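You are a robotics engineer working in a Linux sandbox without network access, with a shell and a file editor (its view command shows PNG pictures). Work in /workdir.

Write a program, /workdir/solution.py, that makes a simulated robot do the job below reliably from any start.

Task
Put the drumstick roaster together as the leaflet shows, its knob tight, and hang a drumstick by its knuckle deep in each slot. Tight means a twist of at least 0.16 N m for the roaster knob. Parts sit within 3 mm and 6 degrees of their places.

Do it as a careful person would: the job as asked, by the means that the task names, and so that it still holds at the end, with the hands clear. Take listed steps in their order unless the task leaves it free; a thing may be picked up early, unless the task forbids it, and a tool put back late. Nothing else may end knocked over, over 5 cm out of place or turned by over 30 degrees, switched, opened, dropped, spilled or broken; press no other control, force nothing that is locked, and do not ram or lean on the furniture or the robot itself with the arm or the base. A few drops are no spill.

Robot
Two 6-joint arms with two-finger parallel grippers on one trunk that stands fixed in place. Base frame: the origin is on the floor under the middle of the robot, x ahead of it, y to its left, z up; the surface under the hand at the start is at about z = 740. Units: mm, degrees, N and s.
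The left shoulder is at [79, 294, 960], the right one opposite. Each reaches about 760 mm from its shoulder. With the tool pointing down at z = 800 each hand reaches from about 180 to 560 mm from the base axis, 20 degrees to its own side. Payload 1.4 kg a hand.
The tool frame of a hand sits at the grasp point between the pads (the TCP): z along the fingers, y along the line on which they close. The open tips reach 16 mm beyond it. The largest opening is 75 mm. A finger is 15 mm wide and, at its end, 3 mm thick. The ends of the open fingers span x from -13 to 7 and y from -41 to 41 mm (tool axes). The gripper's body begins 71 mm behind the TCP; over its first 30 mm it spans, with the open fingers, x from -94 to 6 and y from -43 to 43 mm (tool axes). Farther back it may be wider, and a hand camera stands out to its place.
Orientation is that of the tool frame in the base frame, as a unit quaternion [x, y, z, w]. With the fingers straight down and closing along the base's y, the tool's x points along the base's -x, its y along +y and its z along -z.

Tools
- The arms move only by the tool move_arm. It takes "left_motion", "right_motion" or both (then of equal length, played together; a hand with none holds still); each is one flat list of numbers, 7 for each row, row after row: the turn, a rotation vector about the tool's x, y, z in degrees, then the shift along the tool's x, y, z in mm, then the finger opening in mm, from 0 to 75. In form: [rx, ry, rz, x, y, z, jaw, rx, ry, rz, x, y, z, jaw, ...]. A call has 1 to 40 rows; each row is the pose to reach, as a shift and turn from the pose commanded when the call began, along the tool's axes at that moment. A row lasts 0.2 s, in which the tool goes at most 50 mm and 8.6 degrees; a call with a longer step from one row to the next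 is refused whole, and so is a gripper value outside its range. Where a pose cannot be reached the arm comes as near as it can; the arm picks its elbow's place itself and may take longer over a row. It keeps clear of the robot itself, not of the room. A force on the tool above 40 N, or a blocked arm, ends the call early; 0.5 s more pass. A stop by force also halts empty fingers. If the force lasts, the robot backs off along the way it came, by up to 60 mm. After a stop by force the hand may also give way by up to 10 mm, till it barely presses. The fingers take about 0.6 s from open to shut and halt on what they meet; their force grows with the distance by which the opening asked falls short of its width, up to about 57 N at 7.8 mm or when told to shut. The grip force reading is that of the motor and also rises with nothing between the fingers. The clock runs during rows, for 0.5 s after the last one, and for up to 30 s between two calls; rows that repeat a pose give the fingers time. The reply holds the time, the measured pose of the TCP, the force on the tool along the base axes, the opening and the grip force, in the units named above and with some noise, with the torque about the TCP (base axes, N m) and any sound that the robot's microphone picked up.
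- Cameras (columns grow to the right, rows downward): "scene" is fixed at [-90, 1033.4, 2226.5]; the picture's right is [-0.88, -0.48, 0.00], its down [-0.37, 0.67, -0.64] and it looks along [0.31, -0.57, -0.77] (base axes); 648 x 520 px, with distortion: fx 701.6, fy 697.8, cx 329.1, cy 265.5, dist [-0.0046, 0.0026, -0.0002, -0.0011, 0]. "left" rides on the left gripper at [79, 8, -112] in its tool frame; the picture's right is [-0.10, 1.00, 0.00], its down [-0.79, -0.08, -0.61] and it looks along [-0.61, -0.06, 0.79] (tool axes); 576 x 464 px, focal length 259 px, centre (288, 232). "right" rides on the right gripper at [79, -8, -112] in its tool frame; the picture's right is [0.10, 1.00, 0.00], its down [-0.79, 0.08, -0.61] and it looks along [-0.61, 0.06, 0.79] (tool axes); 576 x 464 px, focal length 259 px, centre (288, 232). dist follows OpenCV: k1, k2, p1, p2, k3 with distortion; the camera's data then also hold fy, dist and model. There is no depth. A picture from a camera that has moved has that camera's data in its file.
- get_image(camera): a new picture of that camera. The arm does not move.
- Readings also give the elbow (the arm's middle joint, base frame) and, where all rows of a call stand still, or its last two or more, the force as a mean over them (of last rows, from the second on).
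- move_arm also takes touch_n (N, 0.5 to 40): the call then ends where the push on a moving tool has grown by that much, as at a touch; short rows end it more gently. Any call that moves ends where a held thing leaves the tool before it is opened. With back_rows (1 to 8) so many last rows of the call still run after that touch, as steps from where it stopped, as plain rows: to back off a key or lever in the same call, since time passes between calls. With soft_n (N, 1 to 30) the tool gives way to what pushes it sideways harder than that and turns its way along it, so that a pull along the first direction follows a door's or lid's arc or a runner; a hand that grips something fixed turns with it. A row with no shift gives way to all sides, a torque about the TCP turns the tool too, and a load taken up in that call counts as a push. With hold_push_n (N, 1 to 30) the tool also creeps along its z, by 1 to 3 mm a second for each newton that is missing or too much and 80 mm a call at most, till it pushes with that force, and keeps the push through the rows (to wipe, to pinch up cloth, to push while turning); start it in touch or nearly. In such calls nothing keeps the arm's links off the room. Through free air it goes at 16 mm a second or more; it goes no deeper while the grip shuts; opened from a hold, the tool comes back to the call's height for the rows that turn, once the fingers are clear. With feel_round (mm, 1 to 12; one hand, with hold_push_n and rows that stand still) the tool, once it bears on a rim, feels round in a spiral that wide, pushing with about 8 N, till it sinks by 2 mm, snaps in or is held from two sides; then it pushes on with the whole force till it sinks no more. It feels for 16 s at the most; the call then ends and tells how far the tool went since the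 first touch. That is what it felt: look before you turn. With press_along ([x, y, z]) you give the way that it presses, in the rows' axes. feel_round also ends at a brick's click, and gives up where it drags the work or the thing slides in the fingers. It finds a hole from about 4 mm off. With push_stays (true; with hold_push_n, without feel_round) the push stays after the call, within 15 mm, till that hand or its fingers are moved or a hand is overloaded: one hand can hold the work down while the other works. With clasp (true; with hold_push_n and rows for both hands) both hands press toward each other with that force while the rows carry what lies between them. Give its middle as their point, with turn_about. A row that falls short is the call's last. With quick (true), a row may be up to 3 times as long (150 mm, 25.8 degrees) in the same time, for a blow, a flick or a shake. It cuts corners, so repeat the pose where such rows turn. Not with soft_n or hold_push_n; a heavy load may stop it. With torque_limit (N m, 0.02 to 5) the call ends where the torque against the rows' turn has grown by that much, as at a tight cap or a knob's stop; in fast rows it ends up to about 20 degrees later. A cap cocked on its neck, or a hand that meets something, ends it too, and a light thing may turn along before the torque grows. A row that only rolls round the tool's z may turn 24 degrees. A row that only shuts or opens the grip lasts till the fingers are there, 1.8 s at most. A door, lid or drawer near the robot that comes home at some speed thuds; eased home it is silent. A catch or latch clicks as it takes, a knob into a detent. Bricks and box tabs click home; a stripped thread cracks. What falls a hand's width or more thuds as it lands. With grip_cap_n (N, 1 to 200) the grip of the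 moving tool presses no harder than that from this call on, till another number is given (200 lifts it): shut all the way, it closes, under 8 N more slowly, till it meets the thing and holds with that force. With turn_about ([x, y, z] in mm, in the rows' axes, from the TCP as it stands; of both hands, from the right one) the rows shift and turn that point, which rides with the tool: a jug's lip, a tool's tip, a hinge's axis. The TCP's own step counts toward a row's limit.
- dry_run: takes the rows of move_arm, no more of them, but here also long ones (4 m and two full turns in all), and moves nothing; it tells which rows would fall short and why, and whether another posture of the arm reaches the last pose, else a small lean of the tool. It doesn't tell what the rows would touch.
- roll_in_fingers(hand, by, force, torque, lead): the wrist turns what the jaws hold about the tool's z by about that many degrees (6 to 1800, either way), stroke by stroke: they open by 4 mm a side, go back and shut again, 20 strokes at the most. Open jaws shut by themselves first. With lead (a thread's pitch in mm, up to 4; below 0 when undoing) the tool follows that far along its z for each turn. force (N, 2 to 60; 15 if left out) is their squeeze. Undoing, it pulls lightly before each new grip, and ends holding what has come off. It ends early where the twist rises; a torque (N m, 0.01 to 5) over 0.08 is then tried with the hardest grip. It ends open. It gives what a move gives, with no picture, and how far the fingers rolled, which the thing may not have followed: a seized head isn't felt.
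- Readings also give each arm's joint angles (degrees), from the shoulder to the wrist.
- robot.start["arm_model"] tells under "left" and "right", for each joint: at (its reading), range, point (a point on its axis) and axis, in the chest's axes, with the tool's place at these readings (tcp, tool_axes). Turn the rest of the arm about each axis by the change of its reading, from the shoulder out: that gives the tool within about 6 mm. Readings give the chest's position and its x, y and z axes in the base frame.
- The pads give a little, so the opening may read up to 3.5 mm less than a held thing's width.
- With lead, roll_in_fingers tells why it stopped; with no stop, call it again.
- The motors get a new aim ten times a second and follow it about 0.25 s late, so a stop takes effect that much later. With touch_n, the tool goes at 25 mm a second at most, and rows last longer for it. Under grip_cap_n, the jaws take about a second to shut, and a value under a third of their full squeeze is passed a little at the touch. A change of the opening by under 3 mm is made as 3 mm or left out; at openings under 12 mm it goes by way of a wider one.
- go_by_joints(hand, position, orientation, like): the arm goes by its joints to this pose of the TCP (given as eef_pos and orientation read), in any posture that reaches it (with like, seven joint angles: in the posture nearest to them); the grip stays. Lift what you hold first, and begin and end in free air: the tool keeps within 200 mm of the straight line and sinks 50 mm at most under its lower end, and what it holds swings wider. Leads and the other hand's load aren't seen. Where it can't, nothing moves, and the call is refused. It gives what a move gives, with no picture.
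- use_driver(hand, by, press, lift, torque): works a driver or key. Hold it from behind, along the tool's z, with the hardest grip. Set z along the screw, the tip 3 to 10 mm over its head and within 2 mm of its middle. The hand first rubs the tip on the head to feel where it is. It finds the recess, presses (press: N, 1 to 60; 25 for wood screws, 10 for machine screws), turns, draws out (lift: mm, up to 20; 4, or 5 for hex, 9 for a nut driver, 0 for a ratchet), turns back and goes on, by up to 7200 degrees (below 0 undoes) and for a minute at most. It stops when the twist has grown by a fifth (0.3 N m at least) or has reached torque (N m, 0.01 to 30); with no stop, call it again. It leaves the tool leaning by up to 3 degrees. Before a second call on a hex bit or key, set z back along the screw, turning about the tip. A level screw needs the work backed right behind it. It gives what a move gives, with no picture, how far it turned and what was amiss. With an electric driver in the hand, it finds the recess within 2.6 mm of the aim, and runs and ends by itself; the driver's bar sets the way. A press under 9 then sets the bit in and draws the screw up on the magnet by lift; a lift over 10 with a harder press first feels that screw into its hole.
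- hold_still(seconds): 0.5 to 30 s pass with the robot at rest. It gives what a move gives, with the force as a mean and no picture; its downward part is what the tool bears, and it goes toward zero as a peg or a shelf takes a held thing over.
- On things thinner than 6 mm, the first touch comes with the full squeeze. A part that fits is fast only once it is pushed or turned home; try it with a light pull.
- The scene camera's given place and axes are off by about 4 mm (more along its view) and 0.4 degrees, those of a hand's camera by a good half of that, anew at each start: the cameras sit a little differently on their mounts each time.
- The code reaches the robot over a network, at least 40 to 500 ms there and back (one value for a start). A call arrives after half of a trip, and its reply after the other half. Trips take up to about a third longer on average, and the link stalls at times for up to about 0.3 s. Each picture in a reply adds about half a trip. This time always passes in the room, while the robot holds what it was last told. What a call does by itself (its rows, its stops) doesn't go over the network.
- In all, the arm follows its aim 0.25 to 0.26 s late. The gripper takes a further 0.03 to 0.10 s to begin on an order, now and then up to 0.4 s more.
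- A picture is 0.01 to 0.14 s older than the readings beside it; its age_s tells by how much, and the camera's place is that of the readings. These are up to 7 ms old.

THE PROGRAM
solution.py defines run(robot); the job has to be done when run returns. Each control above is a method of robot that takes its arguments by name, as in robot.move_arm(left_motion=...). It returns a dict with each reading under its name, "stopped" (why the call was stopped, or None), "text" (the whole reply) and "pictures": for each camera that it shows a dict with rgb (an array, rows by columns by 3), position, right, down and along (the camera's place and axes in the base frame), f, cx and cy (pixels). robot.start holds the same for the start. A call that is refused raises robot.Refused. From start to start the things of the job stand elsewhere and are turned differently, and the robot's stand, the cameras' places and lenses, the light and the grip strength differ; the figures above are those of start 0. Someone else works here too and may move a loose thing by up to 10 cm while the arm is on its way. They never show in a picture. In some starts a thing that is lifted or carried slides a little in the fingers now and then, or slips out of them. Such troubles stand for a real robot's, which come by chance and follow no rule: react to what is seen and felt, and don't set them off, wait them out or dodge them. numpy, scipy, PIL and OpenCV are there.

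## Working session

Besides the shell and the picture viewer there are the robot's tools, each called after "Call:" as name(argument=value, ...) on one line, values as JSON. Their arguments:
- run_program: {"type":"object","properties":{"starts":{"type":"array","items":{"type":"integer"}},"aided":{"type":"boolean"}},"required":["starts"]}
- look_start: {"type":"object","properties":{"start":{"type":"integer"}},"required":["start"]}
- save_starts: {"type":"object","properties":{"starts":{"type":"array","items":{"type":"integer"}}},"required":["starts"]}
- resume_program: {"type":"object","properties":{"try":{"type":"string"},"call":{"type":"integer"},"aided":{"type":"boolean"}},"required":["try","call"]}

Start 0 reads:
time: 0.0
left_eef_pos: [339.3, 200.8, 957.6]
left_orientation: [0.0, 1.0, -0.003, 0.001]
left_wrist_force: [-0.2, -0.1, -0.1]
left_torque: [-0.02, 0.01, 0.02]
left_grip_width: 75.0
left_gripper_force: 0.0
left_joint angles: [16.9, 14.4, 0.0, 93.3, 72.1, 89.6, 16.9]
left_elbow: [142.0, 274.9, 1216.0]
right_eef_pos: [294.1, -416.3, 994.3]
right_orientation: [0.002, 1.0, -0.005, 0.001]
right_wrist_force: [0.5, -0.3, -0.1]
right_torque: [-0.01, 0.0, 0.02]
right_grip_width: 75.0
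right_gripper_force: 0.1
right_joint angles: [-22.4, 6.1, 0.0, 94.8, 78.7, 90.5, -22.2]
right_elbow: [105.0, -318.2, 1222.2]
chest position: [0.0, 0.0, 960.0]
chest axes: [[1.0, 0.0, 0.0], [0.0, 1.0, 0.0], [0.0, 0.0, 1.0]]
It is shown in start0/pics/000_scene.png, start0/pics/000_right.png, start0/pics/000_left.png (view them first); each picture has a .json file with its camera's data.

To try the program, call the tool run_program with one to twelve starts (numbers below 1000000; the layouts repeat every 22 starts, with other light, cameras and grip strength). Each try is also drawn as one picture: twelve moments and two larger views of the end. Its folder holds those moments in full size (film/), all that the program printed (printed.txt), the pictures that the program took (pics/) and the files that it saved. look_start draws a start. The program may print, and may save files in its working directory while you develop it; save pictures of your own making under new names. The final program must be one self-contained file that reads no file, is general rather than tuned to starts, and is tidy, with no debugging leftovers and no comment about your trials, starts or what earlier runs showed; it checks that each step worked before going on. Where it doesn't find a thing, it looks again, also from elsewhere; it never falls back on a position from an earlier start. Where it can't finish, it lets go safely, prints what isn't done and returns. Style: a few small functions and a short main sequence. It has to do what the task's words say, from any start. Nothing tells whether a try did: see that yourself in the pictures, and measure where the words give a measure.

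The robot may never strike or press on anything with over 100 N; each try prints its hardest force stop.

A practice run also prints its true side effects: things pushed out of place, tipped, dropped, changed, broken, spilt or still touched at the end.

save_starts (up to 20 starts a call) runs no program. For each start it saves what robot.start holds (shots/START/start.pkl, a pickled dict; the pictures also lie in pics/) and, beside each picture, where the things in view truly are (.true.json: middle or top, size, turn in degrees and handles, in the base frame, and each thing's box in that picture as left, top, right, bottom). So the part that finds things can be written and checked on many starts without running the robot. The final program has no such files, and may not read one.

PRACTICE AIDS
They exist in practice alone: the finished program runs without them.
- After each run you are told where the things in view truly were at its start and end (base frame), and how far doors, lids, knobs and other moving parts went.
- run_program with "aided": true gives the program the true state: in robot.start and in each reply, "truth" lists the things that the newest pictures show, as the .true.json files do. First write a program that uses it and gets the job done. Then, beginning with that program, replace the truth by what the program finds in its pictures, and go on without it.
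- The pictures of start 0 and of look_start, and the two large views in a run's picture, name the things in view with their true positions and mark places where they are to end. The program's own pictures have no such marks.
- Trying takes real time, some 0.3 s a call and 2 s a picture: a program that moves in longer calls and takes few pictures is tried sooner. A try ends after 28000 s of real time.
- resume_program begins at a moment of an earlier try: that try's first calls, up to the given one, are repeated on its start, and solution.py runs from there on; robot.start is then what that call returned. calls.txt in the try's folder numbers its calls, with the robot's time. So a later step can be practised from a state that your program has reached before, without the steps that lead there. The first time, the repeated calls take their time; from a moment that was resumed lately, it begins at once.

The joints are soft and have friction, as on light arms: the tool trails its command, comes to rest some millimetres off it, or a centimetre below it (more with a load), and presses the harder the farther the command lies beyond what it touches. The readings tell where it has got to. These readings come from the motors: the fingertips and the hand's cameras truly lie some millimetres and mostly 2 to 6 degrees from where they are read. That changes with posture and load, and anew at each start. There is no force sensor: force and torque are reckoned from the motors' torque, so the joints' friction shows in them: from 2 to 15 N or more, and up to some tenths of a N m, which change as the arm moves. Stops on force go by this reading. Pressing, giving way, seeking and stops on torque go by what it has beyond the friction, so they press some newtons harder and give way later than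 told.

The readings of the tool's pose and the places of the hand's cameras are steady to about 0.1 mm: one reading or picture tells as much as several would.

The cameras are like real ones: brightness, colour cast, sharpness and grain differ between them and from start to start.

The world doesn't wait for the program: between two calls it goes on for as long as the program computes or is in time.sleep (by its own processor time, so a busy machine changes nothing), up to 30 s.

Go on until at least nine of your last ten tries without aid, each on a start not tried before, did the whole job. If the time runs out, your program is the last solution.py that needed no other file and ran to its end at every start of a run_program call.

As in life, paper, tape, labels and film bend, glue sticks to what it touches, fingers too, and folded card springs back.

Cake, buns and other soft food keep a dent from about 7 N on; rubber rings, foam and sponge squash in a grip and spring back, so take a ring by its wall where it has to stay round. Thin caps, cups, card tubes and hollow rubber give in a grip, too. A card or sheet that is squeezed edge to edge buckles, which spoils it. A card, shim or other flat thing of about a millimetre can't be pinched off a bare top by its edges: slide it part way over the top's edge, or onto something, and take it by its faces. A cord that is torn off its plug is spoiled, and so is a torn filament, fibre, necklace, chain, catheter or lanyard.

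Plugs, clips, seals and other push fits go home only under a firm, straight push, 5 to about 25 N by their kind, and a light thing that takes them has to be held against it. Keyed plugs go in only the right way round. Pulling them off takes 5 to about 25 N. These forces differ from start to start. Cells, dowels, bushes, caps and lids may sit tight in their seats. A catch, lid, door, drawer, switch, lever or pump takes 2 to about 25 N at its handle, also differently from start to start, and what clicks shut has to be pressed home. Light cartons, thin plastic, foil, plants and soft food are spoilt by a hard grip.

```bash
cd /workdir && ls -laR . | head -50 && for f in start0/pics/*.json; do echo $f; cat $f; echo; done; nproc; free -g; python3 -c "import sys; print(sys.version)"; pip list 2>/dev/null
```

```text
.:
total 16
drwxr-xr-x  4 agent agent 4096 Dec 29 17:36 .
drwxr-xr-x 22 root  root  4096 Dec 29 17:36 ..
drwxr-xr-x  2 agent agent 4096 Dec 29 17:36 pics
drwxr-xr-x  3 agent agent 4096 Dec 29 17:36 start0

./pics:
total 8
drwxr-xr-x 2 agent agent 4096 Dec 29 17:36 .
drwxr-xr-x 4 agent agent 4096 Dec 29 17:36 ..

./start0:
total 12
drwxr-xr-x 3 agent agent 4096 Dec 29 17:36 .
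drwxr-xr-x 4 agent agent 4096 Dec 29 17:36 ..
drwxr-xr-x 2 agent agent 4096 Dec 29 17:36 pics

./start0/pics:
total 1352
drwxr-xr-x 2 agent agent   4096 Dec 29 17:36 .
drwxr-xr-x 3 agent agent   4096 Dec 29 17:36 ..
-rw-r--r-- 1 agent agent    195 Jan  1  1970 000_left.json
-rw-r--r-- 1 agent agent 371240 Jan  1  1970 000_left.png
-rw-r--r-- 1 agent agent    197 Jan  1  1970 000_right.json
-rw-r--r-- 1 agent agent 426434 Jan  1  1970 000_right.png
-rw-r--r-- 1 agent agent    275 Jan  1  1970 000_scene.json
-rw-r--r-- 1 agent agent 560128 Jan  1  1970 000_scene.png
start0/pics/000_left.json
{"position": [259.0, 209.9, 1069.8], "right": [0.097, 0.9953, -0.0064], "down": [0.7872, -0.0728, 0.6124], "along": [0.609, -0.0644, -0.7905], "f": 259.4, "cx": 288.0, "cy": 232.0, "age_s": 0.03}
start0/pics/000_right.json
{"position": [214.0, -422.2, 1105.2], "right": [-0.0942, 0.9955, -0.0103], "down": [0.787, 0.0808, 0.6117], "along": [0.6097, 0.0496, -0.7911], "f": 259.4, "cx": 288.0, "cy": 232.0, "age_s": 0.034}
start0/pics/000_scene.json
{"position": [-90.0, 1033.4, 2226.5], "right": [-0.8783, -0.478, 0.0], "down": [-0.3657, 0.6719, -0.644], "along": [0.3079, -0.5657, -0.765], "f": 701.6, "cx": 329.1, "cy": 265.5, "fy": 697.8, "dist": [-0.0046, 0.0026, -0.0002, -0.0011, 0], "model": "radial", "age_s": 0.075}
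2
               total        used        free      shared  buff/cache   available
Mem:               3           0           3           0           0           3
Swap:              0           0           0
3.13.15 (main, Aug  5 2026, 12:25:43) [GCC 15.3.0]
```

View /workdir/start0/pics/000_scene.png

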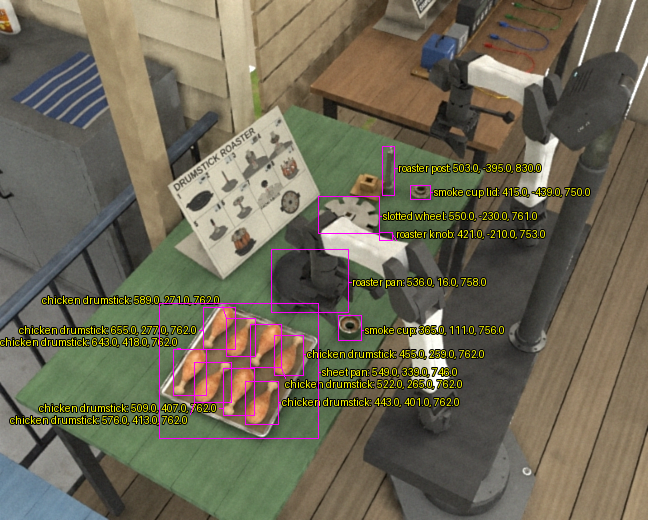

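View /workdir/start0/pics/000_right.png

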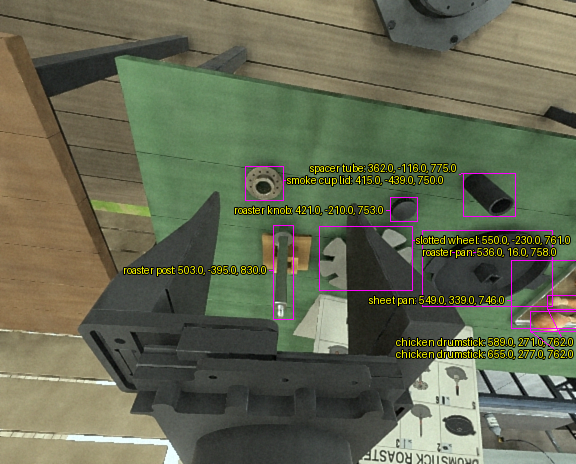

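View /workdir/start0/pics/000_left.png

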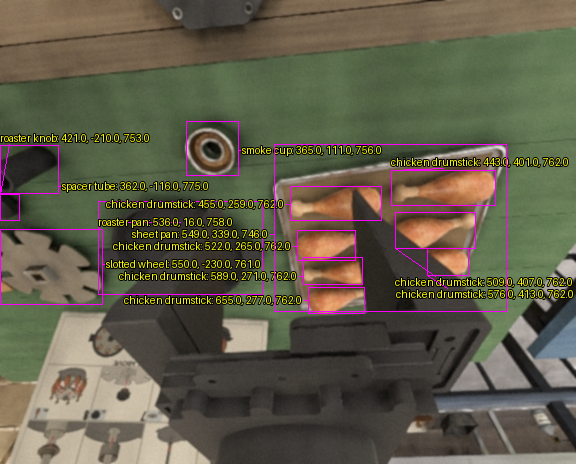

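Call:
save_starts(starts=[0,1,2,3,4,5,6,7,8,9,10,11,12,13,14,15,16,17,18,19])

```text
shots/0: start.pkl, pics/000_scene.true.json, pics/000_right.true.json, pics/000_left.true.json
shots/1: start.pkl, pics/000_scene.true.json, pics/000_right.true.json, pics/000_left.true.json
shots/2: start.pkl, pics/000_scene.true.json, pics/000_right.true.json, pics/000_left.true.json
shots/3: start.pkl, pics/000_scene.true.json, pics/000_right.true.json, pics/000_left.true.json
shots/4: start.pkl, pics/000_scene.true.json, pics/000_right.true.json, pics/000_left.true.json
shots/5: start.pkl, pics/000_scene.true.json, pics/000_right.true.json, pics/000_left.true.json
shots/6: start.pkl, pics/000_scene.true.json, pics/000_right.true.json, pics/000_left.true.json
shots/7: start.pkl, pics/000_scene.true.json, pics/000_right.true.json, pics/000_left.true.json
shots/8: start.pkl, pics/000_scene.true.json, pics/000_right.true.json, pics/000_left.true.json
shots/9: start.pkl, pics/000_scene.true.json, pics/000_right.true.json, pics/000_left.true.json
shots/10: start.pkl, pics/000_scene.true.json, pics/000_right.true.json, pics/000_left.true.json
shots/11: start.pkl, pics/000_scene.true.json, pics/000_right.true.json, pics/000_left.true.json
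shots/12: start.pkl, pics/000_scene.true.json, pics/000_right.true.json, pics/000_left.true.json
shots/13: start.pkl, pics/000_scene.true.json, pics/000_right.true.json, pics/000_left.true.json
shots/14: start.pkl, pics/000_scene.true.json, pics/000_right.true.json, pics/000_left.true.json
shots/15: start.pkl, pics/000_scene.true.json, pics/000_right.true.json, pics/000_left.true.json
shots/16: start.pkl, pics/000_scene.true.json, pics/000_right.true.json, pics/000_left.true.json
shots/17: start.pkl, pics/000_scene.true.json, pics/000_right.true.json, pics/000_left.true.json
shots/18: start.pkl, pics/000_scene.true.json, pics/000_right.true.json, pics/000_left.true.json
shots/19: start.pkl, pics/000_scene.true.json, pics/000_right.true.json, pics/000_left.true.json
```

Call:
look_start(start=1)

```text
time: 0.0
left_eef_pos: [286.0, 427.4, 956.8]
left_orientation: [-0.001, 1.0, 0.004, -0.001]
left_wrist_force: [0.6, -0.1, 0.6]
left_torque: [-0.01, -0.04, 0.01]
left_grip_width: 74.9
left_gripper_force: 0.0
left_joint angles: [-25.0, 5.8, 0.0, 103.8, 70.2, 90.5, -24.8]
left_elbow: [101.9, 320.1, 1223.2]
right_eef_pos: [319.7, -230.4, 1023.6]
right_orientation: [0.0, 1.0, 0.004, 0.002]
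right_wrist_force: [-0.4, -0.4, 0.1]
right_torque: [-0.06, 0.05, -0.01]
right_grip_width: 74.9
right_gripper_force: 0.1
right_joint angles: [12.7, 9.2, 0.0, 84.6, 85.9, 89.6, 12.6]
right_elbow: [121.0, -285.8, 1221.2]
chest position: [0.0, -0.0, 960.0]
chest axes: [[1.0, 0.0, 0.0], [0.0, 1.0, 0.0], [0.0, 0.0, 1.0]]
pictures: runs/002_start1/pics/000_scene.png, runs/002_start1/pics/000_right.png, runs/002_start1/pics/000_left.png
```

```bash
cd /workdir && ls -R shots/0 runs; cat shots/0/pics/000_scene.true.json; echo; python3 -c "
import pickle, numpy as np
d=pickle.load(open('shots/0/start.pkl','rb'))
for k,v in d.items():
    if k=='pictures':
        for c,p in v.items(): print(c,{a:(b.shape if a=='rgb' else b) for a,b in p.items()})
    else: print(k,repr(v))
"; python3 -c "
import numpy, scipy, cv2, PIL; print(numpy.__version__, scipy.__version__, cv2.__version__, PIL.__version__)
try:
    import matplotlib; print(matplotlib.__version__)
except Exception as e: print(e)
"; which gcc cc g++ clang
```

```text
runs:
002_start1

runs/002_start1:
pics

runs/002_start1/pics:
000_left.json
000_left.png
000_right.json
000_right.png
000_scene.json
000_scene.png

shots/0:
pics
start.pkl

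shots/0/pics:
000_left.json
000_left.png
000_left.true.json
000_right.json
000_right.png
000_right.true.json
000_scene.json
000_scene.png
000_scene.true.json
{"time_s": 0.0, "things": [{"name": "roaster pan", "centre": [536.0, 16.0, 758.0], "size": [256.0, 210.0, 36.0], "yaw": -94.0, "tilt": 0, "foot_top_z": [740.0, 776.0], "box": [271, 249, 348, 312]}, {"name": "roaster post", "centre": [503.0, -395.0, 830.0], "size": [34.0, 34.0, 181.0], "yaw": 95.0, "tilt": 0, "foot_top_z": [740.0, 921.0], "box": [382, 146, 394, 195]}, {"name": "smoke cup", "centre": [365.0, 111.0, 756.0], "size": [56.0, 56.0, 32.0], "yaw": 54.0, "tilt": 0, "foot_top_z": [740.0, 772.0], "box": [338, 315, 361, 340]}, {"name": "smoke cup lid", "centre": [415.0, -439.0, 750.0], "size": [58.0, 58.0, 21.0], "yaw": 142.0, "tilt": 0, "foot_top_z": [740.0, 761.0], "box": [410, 185, 430, 199]}, {"name": "spacer tube", "centre": [362.0, -116.0, 775.0], "size": [31.0, 31.0, 70.0], "yaw": -149.0, "tilt": 0, "foot_top_z": [740.0, 810.0]}, {"name": "slotted wheel", "centre": [550.0, -230.0, 761.0], "size": [174.0, 174.0, 18.0], "yaw": -90.0, "tilt": 0, "foot_top_z": [752.0, 770.0], "box": [318, 196, 379, 233]}, {"name": "chicken drumstick", "centre": [443.0, 401.0, 762.0], "size": [45.0, 43.0, 122.0], "yaw": 163.0, "tilt": 97, "foot_top_z": [726.0, 798.0], "box": [245, 381, 278, 424]}, {"name": "chicken drumstick", "centre": [509.0, 407.0, 762.0], "size": [45.0, 43.0, 122.0], "yaw": -14.0, "tilt": 97, "foot_top_z": [726.0, 798.0], "box": [223, 368, 254, 415]}, {"name": "chicken drumstick", "centre": [576.0, 413.0, 762.0], "size": [45.0, 43.0, 122.0], "yaw": 159.0, "tilt": 97, "foot_top_z": [726.0, 798.0], "box": [194, 362, 231, 402]}, {"name": "chicken drumstick", "centre": [643.0, 418.0, 762.0], "size": [45.0, 43.0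, 122.0], "yaw": -14.0, "tilt": 97, "foot_top_z": [726.0, 798.0], "box": [173, 349, 206, 395]}, {"name": "chicken drumstick", "centre": [455.0, 259.0, 762.0], "size": [45.0, 43.0, 122.0], "yaw": 164.0, "tilt": 97, "foot_top_z": [726.0, 798.0], "box": [274, 335, 303, 375]}, {"name": "chicken drumstick", "centre": [522.0, 265.0, 762.0], "size": [45.0, 43.0, 122.0], "yaw": -20.0, "tilt": 97, "foot_top_z": [726.0, 798.0], "box": [250, 324, 281, 367]}, {"name": "chicken drumstick", "centre": [589.0, 271.0, 762.0], "size": [45.0, 43.0, 122.0], "yaw": 167.0, "tilt": 97, "foot_top_z": [726.0, 798.0], "box": [226, 318, 255, 356]}, {"name": "chicken drumstick", "centre": [655.0, 277.0, 762.0], "size": [45.0, 43.0, 122.0], "yaw": -18.0, "tilt": 97, "foot_top_z": [726.0, 798.0], "box": [203, 307, 235, 349]}, {"name": "roaster knob", "centre": [421.0, -210.0, 753.0], "size": [38.0, 38.0, 26.0], "yaw": -64.0, "tilt": 0, "foot_top_z": [740.0, 766.0], "box": [379, 232, 392, 240]}, {"name": "sheet pan", "centre": [549.0, 339.0, 746.0], "size": [300.0, 290.0, 12.0], "yaw": -85.0, "tilt": 0, "foot_top_z": [740.0, 752.0], "box": [159, 303, 318, 438]}]}
stopped None
text 'time: 0.0\nleft_eef_pos: [339.3, 200.8, 957.6]\nleft_orientation: [0.0, 1.0, -0.003, 0.001]\nleft_wrist_force: [-0.2, -0.1, -0.1]\nleft_torque: [-0.02, 0.01, 0.02]\nleft_grip_width: 75.0\nleft_gripper_force: 0.0\nleft_joint angles: [16.9, 14.4, 0.0, 93.3, 72.1, 89.6, 16.9]\nleft_elbow: [142.0, 274.9, 1216.0]\nright_eef_pos: [294.1, -416.3, 994.3]\nright_orientation: [0.002, 1.0, -0.005, 0.001]\nright_wrist_force: [0.5, -0.3, -0.1]\nright_torque: [-0.01, 0.0, 0.02]\nright_grip_width: 75.0\nright_gripper_force: 0.1\nright_joint angles: [-22.4, 6.1, 0.0, 94.8, 78.7, 90.5, -22.2]\nright_elbow: [105.0, -318.2, 1222.2]\nchest position: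 [0.0, 0.0, 960.0]\nchest axes: [[1.0, 0.0, 0.0], [0.0, 1.0, 0.0], [0.0, 0.0, 1.0]]'
time 0.0
left_eef_pos [339.3, 200.8, 957.6]
left_orientation [0.0, 1.0, -0.003, 0.001]
left_wrist_force [-0.2, -0.1, -0.1]
left_torque [-0.02, 0.01, 0.02]
left_grip_width 75.0
left_gripper_force 0.0
left_joint angles [16.9, 14.4, 0.0, 93.3, 72.1, 89.6, 16.9]
left_elbow [142.0, 274.9, 1216.0]
right_eef_pos [294.1, -416.3, 994.3]
right_orientation [0.002, 1.0, -0.005, 0.001]
right_wrist_force [0.5, -0.3, -0.1]
right_torque [-0.01, 0.0, 0.02]
right_grip_width 75.0
right_gripper_force 0.1
right_joint angles [-22.4, 6.1, 0.0, 94.8, 78.7, 90.5, -22.2]
right_elbow [105.0, -318.2, 1222.2]
chest position [0.0, 0.0, 960.0]
chest axes [[1.0, 0.0, 0.0], [0.0, 1.0, 0.0], [0.0, 0.0, 1.0]]
scene {'position': array([ -90. , 1033.4, 2226.5]), 'right': array([-0.8783, -0.478 ,  0.    ]), 'down': array([-0.3657,  0.6719, -0.644 ]), 'along': array([ 0.3079, -0.5657, -0.765 ]), 'f': 701.6, 'cx': 329.1, 'cy': 265.5, 'fy': 697.8, 'dist': array([-0.0046,  0.0026, -0.0002, -0.0011,  0.    ]), 'model': 'radial', 'age_s': 0.075, 'rgb': (520, 648, 3)}
right {'position': array([ 214. , -422.2, 1105.2]), 'right': array([-0.0942,  0.9955, -0.0103]), 'down': array([0.787 , 0.0808, 0.6117]), 'along': array([ 0.6097,  0.0496, -0.7911]), 'f': 259.4, 'cx': 288.0, 'cy': 232.0, 'age_s': 0.034, 'rgb': (464, 576, 3)}
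left {'position': array([ 259. ,  209.9, 1069.8]), 'right': array([ 0.097 ,  0.9953, -0.0064]), 'down': array([ 0.7872, -0.0728,  0.6124]), 'along': array([ 0.609 , -0.0644, -0.7905]), 'f': 259.4, 'cx': 288.0, 'cy': 232.0, 'age_s': 0.03, 'rgb': (464, 576, 3)}
arm_model {'left': {'at': [16.85, 14.44, 0.0, 93.29, 72.09, 89.62, 16.85], 'range': [[-148.0, 173.0], [-88.0, 118.0], [0.0, 0.0], [2.0, 175.0], [-88.0, 88.0], [2.0, 178.0], [-118.0, 118.0]], 'point': [[60.0, 300.0, -40.9], [79.1, 294.2, 0.0], [79.1, 294.2, 0.0], [142.1, 275.1, 255.7], [383.0, 202.2, 238.2], [421.0, 190.7, 164.3], [383.2, 201.9, 128.9]], 'axis': [[0.0, 0.0, -1.0], [0.2899, 0.9571, 0.0], [0.0, 0.0, 0.0], [0.2899, 0.9571, 0.0], [0.2899, 0.9571, 0.0], [0.9571, -0.2899, 0.0032], [-0.0012, 0.0072, 1.0]], 'slides': [False, False, False, False, False, False, False], 'tcp': [339.4, 200.9, -2.1], 'tool_axes': [[-1.0, 0.0, -0.0012], [0.0, 1.0, -0.0072], [0.0012, -0.0072, -1.0]]}, 'right': {'at': [-22.41, 6.14, 0.0, 94.84, 78.68, 90.55, -22.2], 'range': [[-148.0, 173.0], [-88.0, 118.0], [0.0, 0.0], [2.0, 175.0], [-88.0, 88.0], [2.0, 178.0], [-118.0, 118.0]], 'point': [[60.0, -300.0, -40.9], [78.5, -307.6, 0.0], [78.5, -307.6, 0.0], [104.6, -318.4, 262.5], [337.5, -414.4, 274.7], [374.4, -429.7, 200.9], [338.0, -415.0, 165.4]], 'axis': [[0.0, 0.0, 1.0], [0.3813, 0.9245, 0.0], [0.0, 0.0, 0.0], [0.3813, 0.9245, 0.0], [0.3813, 0.9245, 0.0], [-0.9245, 0.3813, -0.0059], [0.0018, -0.011, -0.9999]], 'slides': [False, False, False, False, False, False, False], 'tcp': [294.2, -416.3, 34.3], 'tool_axes': [[-1.0, 0.0038, -0.0018], [0.0038, 0.9999, -0.011], [0.0018, -0.011, -0.9999]]}}
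2.3.5 1.16.1 4.12.0 12.3.0
No module named 'matplotlib'which: no gcc in (/usr/local/sbin:/usr/local/bin:/usr/sbin:/usr/bin:/sbin:/bin)
which: no cc in (/usr/local/sbin:/usr/local/bin:/usr/sbin:/usr/bin:/sbin:/bin)
which: no g++ in (/usr/local/sbin:/usr/local/bin:/usr/sbin:/usr/bin:/sbin:/bin)
which: no clang in (/usr/local/sbin:/usr/local/bin:/usr/sbin:/usr/bin:/sbin:/bin)
```

View /workdir/runs/002_start1/pics/000_scene.png

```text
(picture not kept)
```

```bash
cd /workdir && mkdir -p dev viz && cat > dev/tab.py <<'E'
import json,glob,pickle,sys,numpy as np
for s in sorted(int(x.split('/')[1]) for x in glob.glob('shots/*')):
    d=pickle.load(open(f'shots/{s}/start.pkl','rb'))
    T={}
    for c in ['scene','left','right']:
        for t in json.load(open(f'shots/{s}/pics/000_{c}.true.json'))['things']:
            T[(t['name'],tuple(t['centre']))]=t
    print('== start',s,'L',d['left_eef_pos'],'R',d['right_eef_pos'],'cam',d['pictures']['scene']['position'],d['pictures']['scene']['f'],d['pictures']['scene']['rgb'].shape,d['pictures']['left']['f'],d['pictures']['left']['rgb'].shape)
    for k,t in sorted(T.items()):
        if t['name']=='chicken drumstick': continue
        print('   ',t['name'],t['centre'],t['size'],t['yaw'],t['tilt'],t['foot_top_z'],{a:b for a,b in t.items() if a not in ('name','centre','size','yaw','tilt','foot_top_z','box')} or '')
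    D=[t for k,t in sorted(T.items()) if t['name']=='chicken drumstick']
    print('    drums',len(D),set(tuple(t['size']) for t in D),[(int(t['centre'][0]),int(t['centre'][1]),int(t['yaw'])) for t in D])
E
python3 dev/tab.py
```

```text
== start 0 L [339.3, 200.8, 957.6] R [294.1, -416.3, 994.3] cam [ -90.  1033.4 2226.5] 701.6 (520, 648, 3) 259.4 (464, 576, 3)
    roaster knob [421.0, -210.0, 753.0] [38.0, 38.0, 26.0] -64.0 0 [740.0, 766.0] 
    roaster pan [536.0, 16.0, 758.0] [256.0, 210.0, 36.0] -94.0 0 [740.0, 776.0] 
    roaster post [503.0, -395.0, 830.0] [34.0, 34.0, 181.0] 95.0 0 [740.0, 921.0] 
    sheet pan [549.0, 339.0, 746.0] [300.0, 290.0, 12.0] -85.0 0 [740.0, 752.0] 
    slotted wheel [550.0, -230.0, 761.0] [174.0, 174.0, 18.0] -90.0 0 [752.0, 770.0] 
    smoke cup [365.0, 111.0, 756.0] [56.0, 56.0, 32.0] 54.0 0 [740.0, 772.0] 
    smoke cup lid [415.0, -439.0, 750.0] [58.0, 58.0, 21.0] 142.0 0 [740.0, 761.0] 
    spacer tube [362.0, -116.0, 775.0] [31.0, 31.0, 70.0] -149.0 0 [740.0, 810.0] 
    drums 8 {(45.0, 43.0, 122.0)} [(443, 401, 163), (455, 259, 164), (509, 407, -14), (522, 265, -20), (576, 413, 159), (589, 271, 167), (643, 418, -14), (655, 277, -18)]
== start 1 L [286.0, 427.4, 956.8] R [319.7, -230.4, 1023.6] cam [ 103.9  484.4 1704.7] 507.6 (520, 648, 3) 259.4 (464, 576, 3)
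    roaster knob [282.0, -501.0, 753.0] [38.0, 38.0, 26.0] 153.0 0 [740.0, 766.0] 
    roaster pan [433.0, -153.0, 758.0] [256.0, 210.0, 36.0] 6.0 0 [740.0, 776.0] 
    roaster post [588.0, -519.0, 830.0] [34.0, 34.0, 181.0] -172.0 0 [740.0, 921.0] 
    sheet pan [427.0, 148.0, 746.0] [300.0, 290.0, 12.0] -93.0 0 [740.0, 752.0] 
    slotted wheel [500.0, -380.0, 761.0] [174.0, 174.0, 18.0] -90.0 0 [752.0, 770.0] 
    smoke cup [324.0, -366.0, 756.0] [56.0, 56.0, 32.0] -59.0 0 [740.0, 772.0] 
    smoke cup lid [486.0, -663.0, 750.0] [58.0, 58.0, 21.0] -174.0 0 [740.0, 761.0] 
    spacer tube [373.0, -446.0, 775.0] [31.0, 31.0, 70.0] 125.0 0 [740.0, 810.0] 
    drums 8 {(45.0, 43.0, 122.0)} [(323, 83, 156), (330, 224, 155), (390, 79, -28), (397, 221, -22), (457, 76, 159), (464, 218, 151), (523, 72, -26), (531, 214, -22)]
== start 2 L [245.9, 484.4, 958.0] R [275.5, -440.0, 954.8] cam [-128.6 -846.1 1900.6] 673.7 (520, 648, 3) 259.4 (464, 576, 3)
    post holder [570.0, -470.0, 759.0] [90.0, 90.0, 38.0] -90.0 0 [740.0, 778.0] 
    roaster knob [354.0, -276.0, 753.0] [38.0, 38.0, 26.0] 48.0 0 [740.0, 766.0] 
    roaster pan [561.0, -83.0, 758.0] [256.0, 210.0, 36.0] 22.0 0 [740.0, 776.0] 
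    roaster post [465.0, -548.0, 830.0] [34.0, 34.0, 181.0] -55.0 0 [740.0, 921.0] 
    slotted wheel [550.0, -330.0, 761.0] [174.0, 174.0, 18.0] -90.0 0 [752.0, 770.0] 
    smoke cup [380.0, -546.0, 756.0] [56.0, 56.0, 32.0] -132.0 0 [740.0, 772.0] 
    smoke cup lid [405.0, -421.0, 750.0] [58.0, 58.0, 21.0] 158.0 0 [740.0, 761.0] 
    spacer tube [716.0, -560.0, 775.0] [31.0, 31.0, 70.0] 4.0 0 [740.0, 810.0] 
    drums 8 {(45.0, 43.0, 122.0)} [(375, 257, 134), (435, 228, -51), (436, 385, 133), (496, 200, 137), (496, 357, -44), (556, 171, -49), (557, 328, 129), (617, 299, -45)]
== start 3 L [218.6, 509.6, 993.7] R [295.1, -408.4, 957.2] cam [ 237.5  686.3 1643.5] 478.7 (520, 648, 3) 259.4 (464, 576, 3)
    roaster knob [412.0, -246.0, 753.0] [38.0, 38.0, 26.0] -129.0 0 [740.0, 766.0] 
    roaster pan [570.0, 20.0, 758.0] [256.0, 210.0, 36.0] -90.0 0 [740.0, 776.0] 
    roaster post [546.0, -469.0, 753.0] [34.0, 34.0, 181.0] 33.0 94 [730.0, 776.0] 
    sheet pan [514.0, 371.0, 746.0] [300.0, 290.0, 12.0] -83.0 0 [740.0, 752.0] 
    slotted wheel [672.0, -216.0, 758.0] [174.0, 174.0, 18.0] -87.0 6 [740.0, 777.0] 
    smoke cup [413.0, -71.0, 756.0] [56.0, 56.0, 32.0] 108.0 0 [740.0, 772.0] 
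    smoke cup lid [489.0, -448.0, 750.0] [58.0, 58.0, 21.0] 49.0 0 [740.0, 761.0] 
    spacer tube [494.0, -199.0, 775.0] [31.0, 31.0, 70.0] -164.0 0 [740.0, 810.0] 
    drums 8 {(45.0, 43.0, 122.0)} [(405, 429, 165), (423, 288, 166), (472, 438, -12), (489, 297, -18), (538, 446, 161), (556, 305, 169), (605, 455, -12), (622, 314, -16)]
== start 4 L [286.9, 564.6, 959.5] R [286.3, -428.4, 989.4] cam [ 268.5  788.  1590.8] 647.1 (520, 648, 3) 259.4 (464, 576, 3)
    post holder [570.0, -470.0, 759.0] [90.0, 90.0, 38.0] -90.0 0 [740.0, 778.0] 
    roaster knob [424.0, -479.0, 753.0] [38.0, 38.0, 26.0] 179.0 0 [740.0, 766.0] 
    roaster pan [499.0, -90.0, 758.0] [256.0, 210.0, 36.0] -94.0 0 [740.0, 776.0] 
    roaster post [524.0, -552.0, 830.0] [34.0, 34.0, 181.0] 103.0 0 [740.0, 921.0] 
    slotted wheel [550.0, -330.0, 761.0] [174.0, 174.0, 18.0] -90.0 0 [752.0, 770.0] 
    smoke cup [441.0, -575.0, 756.0] [56.0, 56.0, 32.0] -67.0 0 [740.0, 772.0] 
    smoke cup lid [333.0, -214.0, 750.0] [58.0, 58.0, 21.0] 98.0 0 [740.0, 761.0] 
    spacer tube [427.0, -297.0, 775.0] [31.0, 31.0, 70.0] -76.0 0 [740.0, 810.0] 
    drums 8 {(45.0, 43.0, 122.0)} [(445, 319, 168), (468, 179, 169), (511, 330, -9), (534, 190, -16), (577, 341, 164), (600, 201, 171), (643, 352, -10), (667, 212, -14)]
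== start 5 L [291.4, 165.2, 1007.6] R [265.6, -454.0, 957.3] cam [  131.1 -1016.8  1880.6] 701.6 (520, 648, 3) 259.4 (464, 576, 3)
    roaster knob [462.0, -528.0, 753.0] [38.0, 38.0, 26.0] -96.0 0 [740.0, 766.0] 
    roaster pan [545.0, -133.0, 758.0] [256.0, 210.0, 36.0] -95.0 0 [740.0, 776.0] 
    roaster post [539.0, -617.0, 830.0] [34.0, 34.0, 181.0] 66.0 0 [740.0, 921.0] 
    sheet pan [465.0, 192.0, 746.0] [300.0, 290.0, 12.0] -98.0 0 [740.0, 752.0] 
    slotted wheel [550.0, -380.0, 761.0] [174.0, 174.0, 18.0] -90.0 0 [752.0, 770.0] 
    smoke cup [380.0, -454.0, 756.0] [56.0, 56.0, 32.0] -45.0 0 [740.0, 772.0] 
    smoke cup lid [373.0, -290.0, 750.0] [58.0, 58.0, 21.0] 103.0 0 [740.0, 761.0] 
    spacer tube [345.0, -157.0, 775.0] [31.0, 31.0, 70.0] 13.0 0 [740.0, 810.0] 
    drums 8 {(45.0, 43.0, 122.0)} [(356, 135, 151), (375, 276, 151), (423, 126, -33), (442, 267, -26), (489, 117, 154), (508, 258, 147), (556, 108, -31), (575, 249, -27)]
== start 6 L [259.4, 587.5, 961.4] R [296.7, -403.9, 956.1] cam [ 223.3  635.5 1725.8] 533.9 (520, 648, 3) 259.4 (464, 576, 3)
    post holder [570.0, -420.0, 759.0] [90.0, 90.0, 38.0] -90.0 0 [740.0, 778.0] 
    roaster knob [446.0, -521.0, 753.0] [38.0, 38.0, 26.0] 162.0 0 [740.0, 766.0] 
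    roaster pan [531.0, -18.0, 758.0] [256.0, 210.0, 36.0] 87.0 0 [740.0, 776.0] 
    roaster post [316.0, -408.0, 830.0] [34.0, 34.0, 181.0] -32.0 0 [740.0, 921.0] 
    slotted wheel [583.0, -270.0, 761.0] [174.0, 174.0, 18.0] 1.0 0 [752.0, 770.0] 
    smoke cup [415.0, -348.0, 756.0] [56.0, 56.0, 32.0] 16.0 0 [740.0, 772.0] 
    smoke cup lid [342.0, -197.0, 750.0] [58.0, 58.0, 21.0] -73.0 0 [740.0, 761.0] 
    spacer tube [482.0, -446.0, 775.0] [31.0, 31.0, 70.0] -65.0 0 [740.0, 810.0] 
    drums 8 {(45.0, 43.0, 122.0)} [(391, 281, 144), (430, 418, 143), (456, 263, -41), (494, 400, -34), (520, 245, 146), (559, 382, 139), (585, 227, -39), (623, 363, -35)]
== start 7 L [346.9, 186.7, 958.2] R [270.9, -451.9, 956.0] cam [-136.3 -607.8 1627.4] 517.4 (520, 648, 3) 259.4 (464, 576, 3)
    roaster knob [430.0, -561.0, 753.0] [38.0, 38.0, 26.0] -76.0 0 [740.0, 766.0] 
    roaster pan [470.0, -80.0, 758.0] [256.0, 210.0, 36.0] -90.0 0 [740.0, 776.0] 
    roaster post [284.0, -375.0, 830.0] [34.0, 34.0, 181.0] 107.0 0 [740.0, 921.0] 
    sheet pan [442.0, 259.0, 746.0] [300.0, 290.0, 12.0] -89.0 0 [740.0, 752.0] 
    slotted wheel [469.0, -315.0, 761.0] [174.0, 174.0, 18.0] 95.0 0 [752.0, 770.0] 
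    smoke cup [299.0, -292.0, 756.0] [56.0, 56.0, 32.0] 109.0 0 [740.0, 772.0] 
    smoke cup lid [323.0, -556.0, 750.0] [58.0, 58.0, 21.0] 93.0 0 [740.0, 761.0] 
    spacer tube [293.0, -466.0, 775.0] [31.0, 31.0, 70.0] 71.0 0 [740.0, 810.0] 
    drums 8 {(45.0, 43.0, 122.0)} [(340, 328, 159), (342, 186, 160), (407, 329, -18), (409, 187, -25), (474, 330, 155), (476, 188, 163), (541, 331, -19), (543, 189, -23)]
== start 8 L [251.0, 481.7, 956.8] R [273.2, -445.2, 1011.3] cam [ -459.1 -1041.2  2118. ] 701.6 (520, 648, 3) 259.4 (464, 576, 3)
    post holder [570.0, -470.0, 759.0] [90.0, 90.0, 38.0] -90.0 0 [740.0, 778.0] 
    roaster knob [489.0, -466.0, 753.0] [38.0, 38.0, 26.0] 2.0 0 [740.0, 766.0] 
    roaster pan [521.0, -86.0, 758.0] [256.0, 210.0, 36.0] -85.0 0 [740.0, 776.0] 
    roaster post [424.0, -499.0, 830.0] [34.0, 34.0, 181.0] -112.0 0 [740.0, 921.0] 
    slotted wheel [550.0, -330.0, 761.0] [174.0, 174.0, 18.0] -90.0 0 [752.0, 770.0] 
    smoke cup [386.0, -275.0, 756.0] [56.0, 56.0, 32.0] -91.0 0 [740.0, 772.0] 
    smoke cup lid [356.0, -388.0, 750.0] [58.0, 58.0, 21.0] 119.0 0 [740.0, 761.0] 
    spacer tube [572.0, -594.0, 775.0] [31.0, 31.0, 70.0] 71.0 0 [740.0, 810.0] 
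    drums 8 {(45.0, 43.0, 122.0)} [(418, 304, 159), (421, 162, 160), (485, 305, -18), (488, 163, -24), (552, 307, 155), (555, 165, 163), (619, 308, -18), (622, 166, -22)]
== start 9 L [276.8, 439.3, 955.6] R [302.7, -550.8, 958.5] cam [  22.1  442.3 1766.3] 508.9 (520, 648, 3) 259.4 (464, 576, 3)
    post holder [512.0, -587.0, 759.0] [90.0, 90.0, 38.0] -73.0 0 [740.0, 778.0] 
    roaster knob [281.0, -262.0, 753.0] [38.0, 38.0, 26.0] 10.0 0 [740.0, 766.0] 
    roaster pan [498.0, -186.0, 758.0] [256.0, 210.0, 36.0] -95.0 0 [740.0, 776.0] 
    roaster post [542.0, -738.0, 754.0] [34.0, 34.0, 181.0] -163.0 93 [726.0, 782.0] 
    slotted wheel [500.0, -430.0, 761.0] [174.0, 174.0, 18.0] -90.0 0 [752.0, 770.0] 
    smoke cup [318.0, -123.0, 756.0] [56.0, 56.0, 32.0] 52.0 0 [740.0, 772.0] 
    smoke cup lid [303.0, -460.0, 750.0] [58.0, 58.0, 21.0] -33.0 0 [740.0, 761.0] 
    spacer tube [319.0, -576.0, 775.0] [31.0, 31.0, 70.0] -88.0 0 [740.0, 810.0] 
    drums 8 {(45.0, 43.0, 122.0)} [(346, 108, 147), (376, 247, 146), (412, 94, -37), (441, 233, -31), (477, 80, 150), (507, 219, 142), (543, 66, -35), (572, 205, -31)]
== start 10 L [352.4, 178.7, 959.8] R [260.3, -78.3, 999.4] cam [ -78.3 1277.9 1997.9] 701.6 (520, 648, 3) 259.4 (464, 576, 3)
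    roaster knob [427.0, -460.0, 753.0] [38.0, 38.0, 26.0] 32.0 0 [740.0, 766.0] 
    roaster pan [571.0, -39.0, 758.0] [256.0, 210.0, 36.0] -166.0 0 [740.0, 776.0] 
    roaster post [346.0, -281.0, 830.0] [34.0, 34.0, 181.0] 72.0 0 [740.0, 921.0] 
    sheet pan [508.0, 327.0, 746.0] [300.0, 290.0, 12.0] -70.0 0 [740.0, 752.0] 
    slotted wheel [563.0, -275.0, 761.0] [174.0, 174.0, 18.0] -91.0 0 [752.0, 770.0] 
    smoke cup [346.0, -112.0, 756.0] [56.0, 56.0, 32.0] -58.0 0 [740.0, 772.0] 
    smoke cup lid [621.0, -557.0, 750.0] [58.0, 58.0, 21.0] 177.0 0 [740.0, 761.0] 
    spacer tube [412.0, -269.0, 775.0] [31.0, 31.0, 70.0] -163.0 0 [740.0, 810.0] 
    drums 8 {(45.0, 43.0, 122.0)} [(390, 361, 178), (438, 227, 179), (453, 383, 1), (501, 249, -6), (516, 406, 174), (564, 272, -178), (579, 428, 0), (627, 294, -4)]
== start 11 L [205.8, 516.8, 987.1] R [300.9, -395.6, 976.9] cam [  50.  -856.4 1881. ] 625.4 (520, 648, 3) 259.4 (464, 576, 3)
    post holder [570.0, -370.0, 759.0] [90.0, 90.0, 38.0] -90.0 0 [740.0, 778.0] 
    roaster knob [377.0, -459.0, 753.0] [38.0, 38.0, 26.0] 29.0 0 [740.0, 766.0] 
    roaster pan [476.0, 12.0, 758.0] [256.0, 210.0, 36.0] 10.0 0 [740.0, 776.0] 
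    roaster post [440.0, -421.0, 830.0] [34.0, 34.0, 181.0] -172.0 0 [740.0, 921.0] 
    slotted wheel [550.0, -230.0, 761.0] [174.0, 174.0, 18.0] -90.0 0 [752.0, 770.0] 
    smoke cup [406.0, -186.0, 756.0] [56.0, 56.0, 32.0] -147.0 0 [740.0, 772.0] 
    smoke cup lid [335.0, -307.0, 750.0] [58.0, 58.0, 21.0] 14.0 0 [740.0, 761.0] 
    spacer tube [406.0, -346.0, 775.0] [31.0, 31.0, 70.0] 119.0 0 [740.0, 810.0] 
    drums 8 {(45.0, 43.0, 122.0)} [(389, 322, 144), (426, 459, 143), (453, 304, -40), (491, 441, -34), (518, 286, 147), (555, 423, 139), (583, 269, -39), (620, 406, -35)]
== start 12 L [334.6, 211.8, 981.7] R [313.8, -117.9, 958.7] cam [-402.9  772.4 2216.7] 701.6 (520, 648, 3) 259.4 (464, 576, 3)
    roaster knob [523.0, -588.0, 753.0] [38.0, 38.0, 26.0] 116.0 0 [740.0, 766.0] 
    roaster pan [524.0, -72.0, 758.0] [256.0, 210.0, 36.0] -91.0 0 [740.0, 776.0] 
    roaster post [670.0, -174.0, 830.0] [34.0, 34.0, 181.0] -150.0 0 [740.0, 921.0] 
    sheet pan [494.0, 250.0, 746.0] [300.0, 290.0, 12.0] -86.0 0 [740.0, 752.0] 
    slotted wheel [465.0, -323.0, 761.0] [174.0, 174.0, 18.0] -92.0 0 [752.0, 770.0] 
    smoke cup [344.0, -174.0, 756.0] [56.0, 56.0, 32.0] 51.0 0 [740.0, 772.0] 
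    smoke cup lid [312.0, -314.0, 750.0] [58.0, 58.0, 21.0] -101.0 0 [740.0, 761.0] 
    spacer tube [351.0, -475.0, 775.0] [31.0, 31.0, 70.0] -117.0 0 [740.0, 810.0] 
    drums 8 {(45.0, 43.0, 122.0)} [(388, 314, 163), (399, 172, 163), (455, 319, -14), (466, 177, -21), (522, 324, 159), (533, 182, 166), (589, 329, -15), (600, 187, -19)]
== start 13 L [277.4, 442.5, 957.4] R [246.1, -483.7, 957.8] cam [ 200.2 -911.5 1544.9] 490.6 (520, 648, 3) 259.4 (464, 576, 3)
    post holder [620.0, -570.0, 759.0] [90.0, 90.0, 38.0] -90.0 0 [740.0, 778.0] 
    roaster knob [512.0, -649.0, 753.0] [38.0, 38.0, 26.0] 142.0 0 [740.0, 766.0] 
    roaster pan [546.0, -181.0, 758.0] [256.0, 210.0, 36.0] 95.0 0 [740.0, 776.0] 
    roaster post [465.0, -395.0, 830.0] [34.0, 34.0, 181.0] -106.0 0 [740.0, 921.0] 
    slotted wheel [606.0, -425.0, 761.0] [174.0, 174.0, 18.0] -87.0 0 [752.0, 770.0] 
    smoke cup [388.0, -429.0, 756.0] [56.0, 56.0, 32.0] 2.0 0 [740.0, 772.0] 
    smoke cup lid [427.0, -539.0, 750.0] [58.0, 58.0, 21.0] 2.0 0 [740.0, 761.0] 
    spacer tube [416.0, -628.0, 775.0] [31.0, 31.0, 70.0] -100.0 0 [740.0, 810.0] 
    drums 8 {(45.0, 43.0, 122.0)} [(416, 122, 145), (451, 260, 144), (481, 106, -39), (516, 244, -33), (546, 90, 148), (581, 228, 140), (611, 74, -37), (646, 211, -33)]
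== start 14 L [226.9, 498.0, 1011.8] R [290.8, -422.6, 957.5] cam [   7.1  397.4 1737.7] 510.8 (520, 648, 3) 259.4 (464, 576, 3)
    post holder [570.0, -420.0, 759.0] [90.0, 90.0, 38.0] -90.0 0 [740.0, 778.0] 
    roaster knob [357.0, -487.0, 753.0] [38.0, 38.0, 26.0] -105.0 0 [740.0, 766.0] 
    roaster pan [558.0, -54.0, 758.0] [256.0, 210.0, 36.0] -9.0 0 [740.0, 776.0] 
    roaster post [308.0, -421.0, 830.0] [34.0, 34.0, 181.0] -4.0 0 [740.0, 921.0] 
    slotted wheel [550.0, -280.0, 761.0] [174.0, 174.0, 18.0] -90.0 0 [752.0, 770.0] 
    smoke cup [492.0, -519.0, 756.0] [56.0, 56.0, 32.0] 122.0 0 [740.0, 772.0] 
    smoke cup lid [326.0, -210.0, 750.0] [58.0, 58.0, 21.0] 18.0 0 [740.0, 761.0] 
    spacer tube [315.0, -96.0, 775.0] [31.0, 31.0, 70.0] 86.0 0 [740.0, 810.0] 
    drums 8 {(45.0, 43.0, 122.0)} [(426, 220, 154), (439, 361, 153), (493, 214, -31), (506, 355, -24), (560, 208, 157), (573, 349, 149), (627, 202, -29), (640, 343, -25)]
== start 15 L [237.5, 492.4, 958.5] R [284.7, -432.0, 1002.0] cam [  293.1 -1114.   1828.1] 624.8 (520, 648, 3) 259.4 (464, 576, 3)
    post holder [570.0, -470.0, 759.0] [90.0, 90.0, 38.0] -90.0 0 [740.0, 778.0] 
    roaster knob [520.0, -603.0, 753.0] [38.0, 38.0, 26.0] -45.0 0 [740.0, 766.0] 
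    roaster pan [515.0, -85.0, 758.0] [256.0, 210.0, 36.0] 86.0 0 [740.0, 776.0] 
    roaster post [329.0, -446.0, 830.0] [34.0, 34.0, 181.0] 179.0 0 [740.0, 921.0] 
    slotted wheel [550.0, -330.0, 761.0] [174.0, 174.0, 18.0] -90.0 0 [752.0, 770.0] 
    smoke cup [333.0, -98.0, 756.0] [56.0, 56.0, 32.0] -36.0 0 [740.0, 772.0] 
    smoke cup lid [342.0, -244.0, 750.0] [58.0, 58.0, 21.0] -158.0 0 [740.0, 761.0] 
    spacer tube [349.0, -559.0, 775.0] [31.0, 31.0, 70.0] 149.0 0 [740.0, 810.0] 
    drums 8 {(45.0, 43.0, 122.0)} [(417, 205, 150), (439, 345, 149), (483, 194, -34), (505, 334, -28), (549, 183, 153), (571, 324, 145), (615, 173, -32), (638, 313, -29)]
== start 16 L [279.1, 439.2, 1010.8] R [358.1, -253.4, 959.3] cam [ 102.3  418.  1796.6] 586.2 (520, 648, 3) 259.4 (464, 576, 3)
    post holder [520.0, -570.0, 759.0] [90.0, 90.0, 38.0] -90.0 0 [740.0, 778.0] 
    roaster knob [550.0, -702.0, 753.0] [38.0, 38.0, 26.0] 167.0 0 [740.0, 766.0] 
    roaster pan [482.0, -164.0, 758.0] [256.0, 210.0, 36.0] 3.0 0 [740.0, 776.0] 
    roaster post [597.0, -632.0, 830.0] [34.0, 34.0, 181.0] -61.0 0 [740.0, 921.0] 
    slotted wheel [552.0, -401.0, 761.0] [174.0, 174.0, 18.0] -80.0 0 [752.0, 770.0] 
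    smoke cup [374.0, -466.0, 756.0] [56.0, 56.0, 32.0] -64.0 0 [740.0, 772.0] 
    smoke cup lid [301.0, -567.0, 750.0] [58.0, 58.0, 21.0] 31.0 0 [740.0, 761.0] 
    spacer tube [377.0, -313.0, 775.0] [31.0, 31.0, 70.0] 51.0 0 [740.0, 810.0] 
    drums 8 {(45.0, 43.0, 122.0)} [(401, 231, 160), (407, 90, 161), (468, 234, -17), (474, 92, -23), (535, 236, 156), (541, 94, 164), (602, 239, -17), (607, 97, -21)]
== start 17 L [332.0, 331.7, 956.9] R [300.3, -395.8, 976.6] cam [  99.7  823.8 1930.4] 696.7 (520, 648, 3) 259.4 (464, 576, 3)
    roaster knob [331.0, -435.0, 753.0] [38.0, 38.0, 26.0] -86.0 0 [740.0, 766.0] 
    roaster pan [458.0, 16.0, 758.0] [256.0, 210.0, 36.0] -84.0 0 [740.0, 776.0] 
    roaster post [557.0, -434.0, 830.0] [34.0, 34.0, 181.0] -118.0 0 [740.0, 921.0] 
    sheet pan [449.0, 337.0, 746.0] [300.0, 290.0, 12.0] -89.0 0 [740.0, 752.0] 
    slotted wheel [500.0, -230.0, 761.0] [174.0, 174.0, 18.0] -90.0 0 [752.0, 770.0] 
    smoke cup [365.0, -171.0, 756.0] [56.0, 56.0, 32.0] 92.0 0 [740.0, 772.0] 
    smoke cup lid [338.0, -314.0, 750.0] [58.0, 58.0, 21.0] -47.0 0 [740.0, 761.0] 
    spacer tube [257.0, -297.0, 775.0] [31.0, 31.0, 70.0] -88.0 0 [740.0, 810.0] 
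    drums 8 {(45.0, 43.0, 122.0)} [(347, 406, 159), (350, 264, 160), (414, 408, -18), (417, 266, -24), (481, 409, 155), (484, 267, 163), (548, 410, -18), (551, 268, -22)]
== start 18 L [267.8, 453.6, 1014.6] R [313.8, -118.3, 959.4] cam [   19.3 -1080.3  1776.4] 690.2 (520, 648, 3) 259.4 (464, 576, 3)
    roaster knob [364.0, -318.0, 753.0] [38.0, 38.0, 26.0] -21.0 0 [740.0, 766.0] 
    roaster pan [504.0, -159.0, 758.0] [256.0, 210.0, 36.0] 3.0 0 [740.0, 776.0] 
    roaster post [342.0, -603.0, 830.0] [34.0, 34.0, 181.0] 116.0 0 [740.0, 921.0] 
    slotted wheel [502.0, -376.0, 761.0] [174.0, 174.0, 18.0] -91.0 0 [752.0, 770.0] 
    smoke cup [295.0, -62.0, 756.0] [56.0, 56.0, 32.0] 132.0 0 [740.0, 772.0] 
    smoke cup lid [353.0, -518.0, 750.0] [58.0, 58.0, 21.0] 151.0 0 [740.0, 761.0] 
    spacer tube [302.0, -239.0, 775.0] [31.0, 31.0, 70.0] -138.0 0 [740.0, 810.0] 
    wheel rest [502.0, -376.0, 746.0] [80.0, 80.0, 12.0] -91.0 0 [740.0, 752.0] 
    drums 8 {(45.0, 43.0, 122.0)} [(330, 191, 137), (383, 323, 136), (393, 166, -47), (445, 298, -41), (455, 141, 140), (508, 273, 132), (517, 116, -45), (570, 248, -41)]
== start 19 L [280.9, 438.0, 956.5] R [294.2, -156.3, 992.6] cam [   5.9 -803.4 1568.1] 481.5 (520, 648, 3) 259.4 (464, 576, 3)
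    chicken skewer [430.0, 794.0, 759.0] [23.0, 23.0, 200.0] -91.0 90 [748.0, 771.0] 
    roaster knob [295.0, -619.0, 753.0] [38.0, 38.0, 26.0] -23.0 0 [740.0, 766.0] 
    roaster pan [453.0, -179.0, 758.0] [256.0, 210.0, 36.0] -97.0 0 [740.0, 776.0] 
    roaster post [472.0, -606.0, 838.0] [34.0, 34.0, 181.0] -94.0 0 [748.0, 929.0] 
    slotted wheel [500.0, -430.0, 761.0] [174.0, 174.0, 18.0] -90.0 0 [752.0, 770.0] 
    smoke cup [350.0, -414.0, 756.0] [56.0, 56.0, 32.0] -95.0 0 [740.0, 772.0] 
    smoke cup lid [319.0, -510.0, 750.0] [58.0, 58.0, 21.0] -172.0 0 [740.0, 761.0] 
    spacer tube [289.0, -227.0, 775.0] [31.0, 31.0, 70.0] -86.0 0 [740.0, 810.0] 
    drums 8 {(45.0, 43.0, 122.0)} [(413, 216, 159), (414, 74, 160), (480, 217, -18), (481, 75, -25), (547, 217, 155), (548, 75, 163), (614, 218, -19), (615, 76, -23)]
```

```bash
cd /workdir && cat > dev/mont.py <<'E'
import sys,cv2,numpy as np
def mont(files,out,cols=3,scale=1.0,labels=None):
    ims=[cv2.imread(f) if isinstance(f,str) else f for f in files]
    h=max(i.shape[0] for i in ims); w=max(i.shape[1] for i in ims)
    rows=(len(ims)+cols-1)//cols
    M=np.zeros((rows*h,cols*w,3),np.uint8)
    for k,i in enumerate(ims):
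        i=i.copy()
        if i.ndim==2: i=cv2.cvtColor(i,cv2.COLOR_GRAY2BGR)
        lab=labels[k] if labels else (files[k][-34:] if isinstance(files[k],str) else '')
        cv2.putText(i,str(lab),(4,14),0,0.45,(0,255,255),1,cv2.LINE_AA)
        M[k//cols*h:k//cols*h+i.shape[0],k%cols*w:k%cols*w+i.shape[1]]=i
    if scale!=1: M=cv2.resize(M,None,fx=scale,fy=scale,interpolation=cv2.INTER_AREA if scale<1 else cv2.INTER_CUBIC)
    cv2.imwrite(out,M)
if __name__=='__main__':
    mont(sys.argv[4:],sys.argv[1],int(sys.argv[2]),float(sys.argv[3]))
E
python3 dev/mont.py viz/m1.png 3 1 shots/{2,3,4,5,6,7}/pics/000_scene.png; python3 dev/mont.py viz/m2.png 3 1 shots/{8,9,10,11,12,13}/pics/000_scene.png
```

```text
(no output)
```

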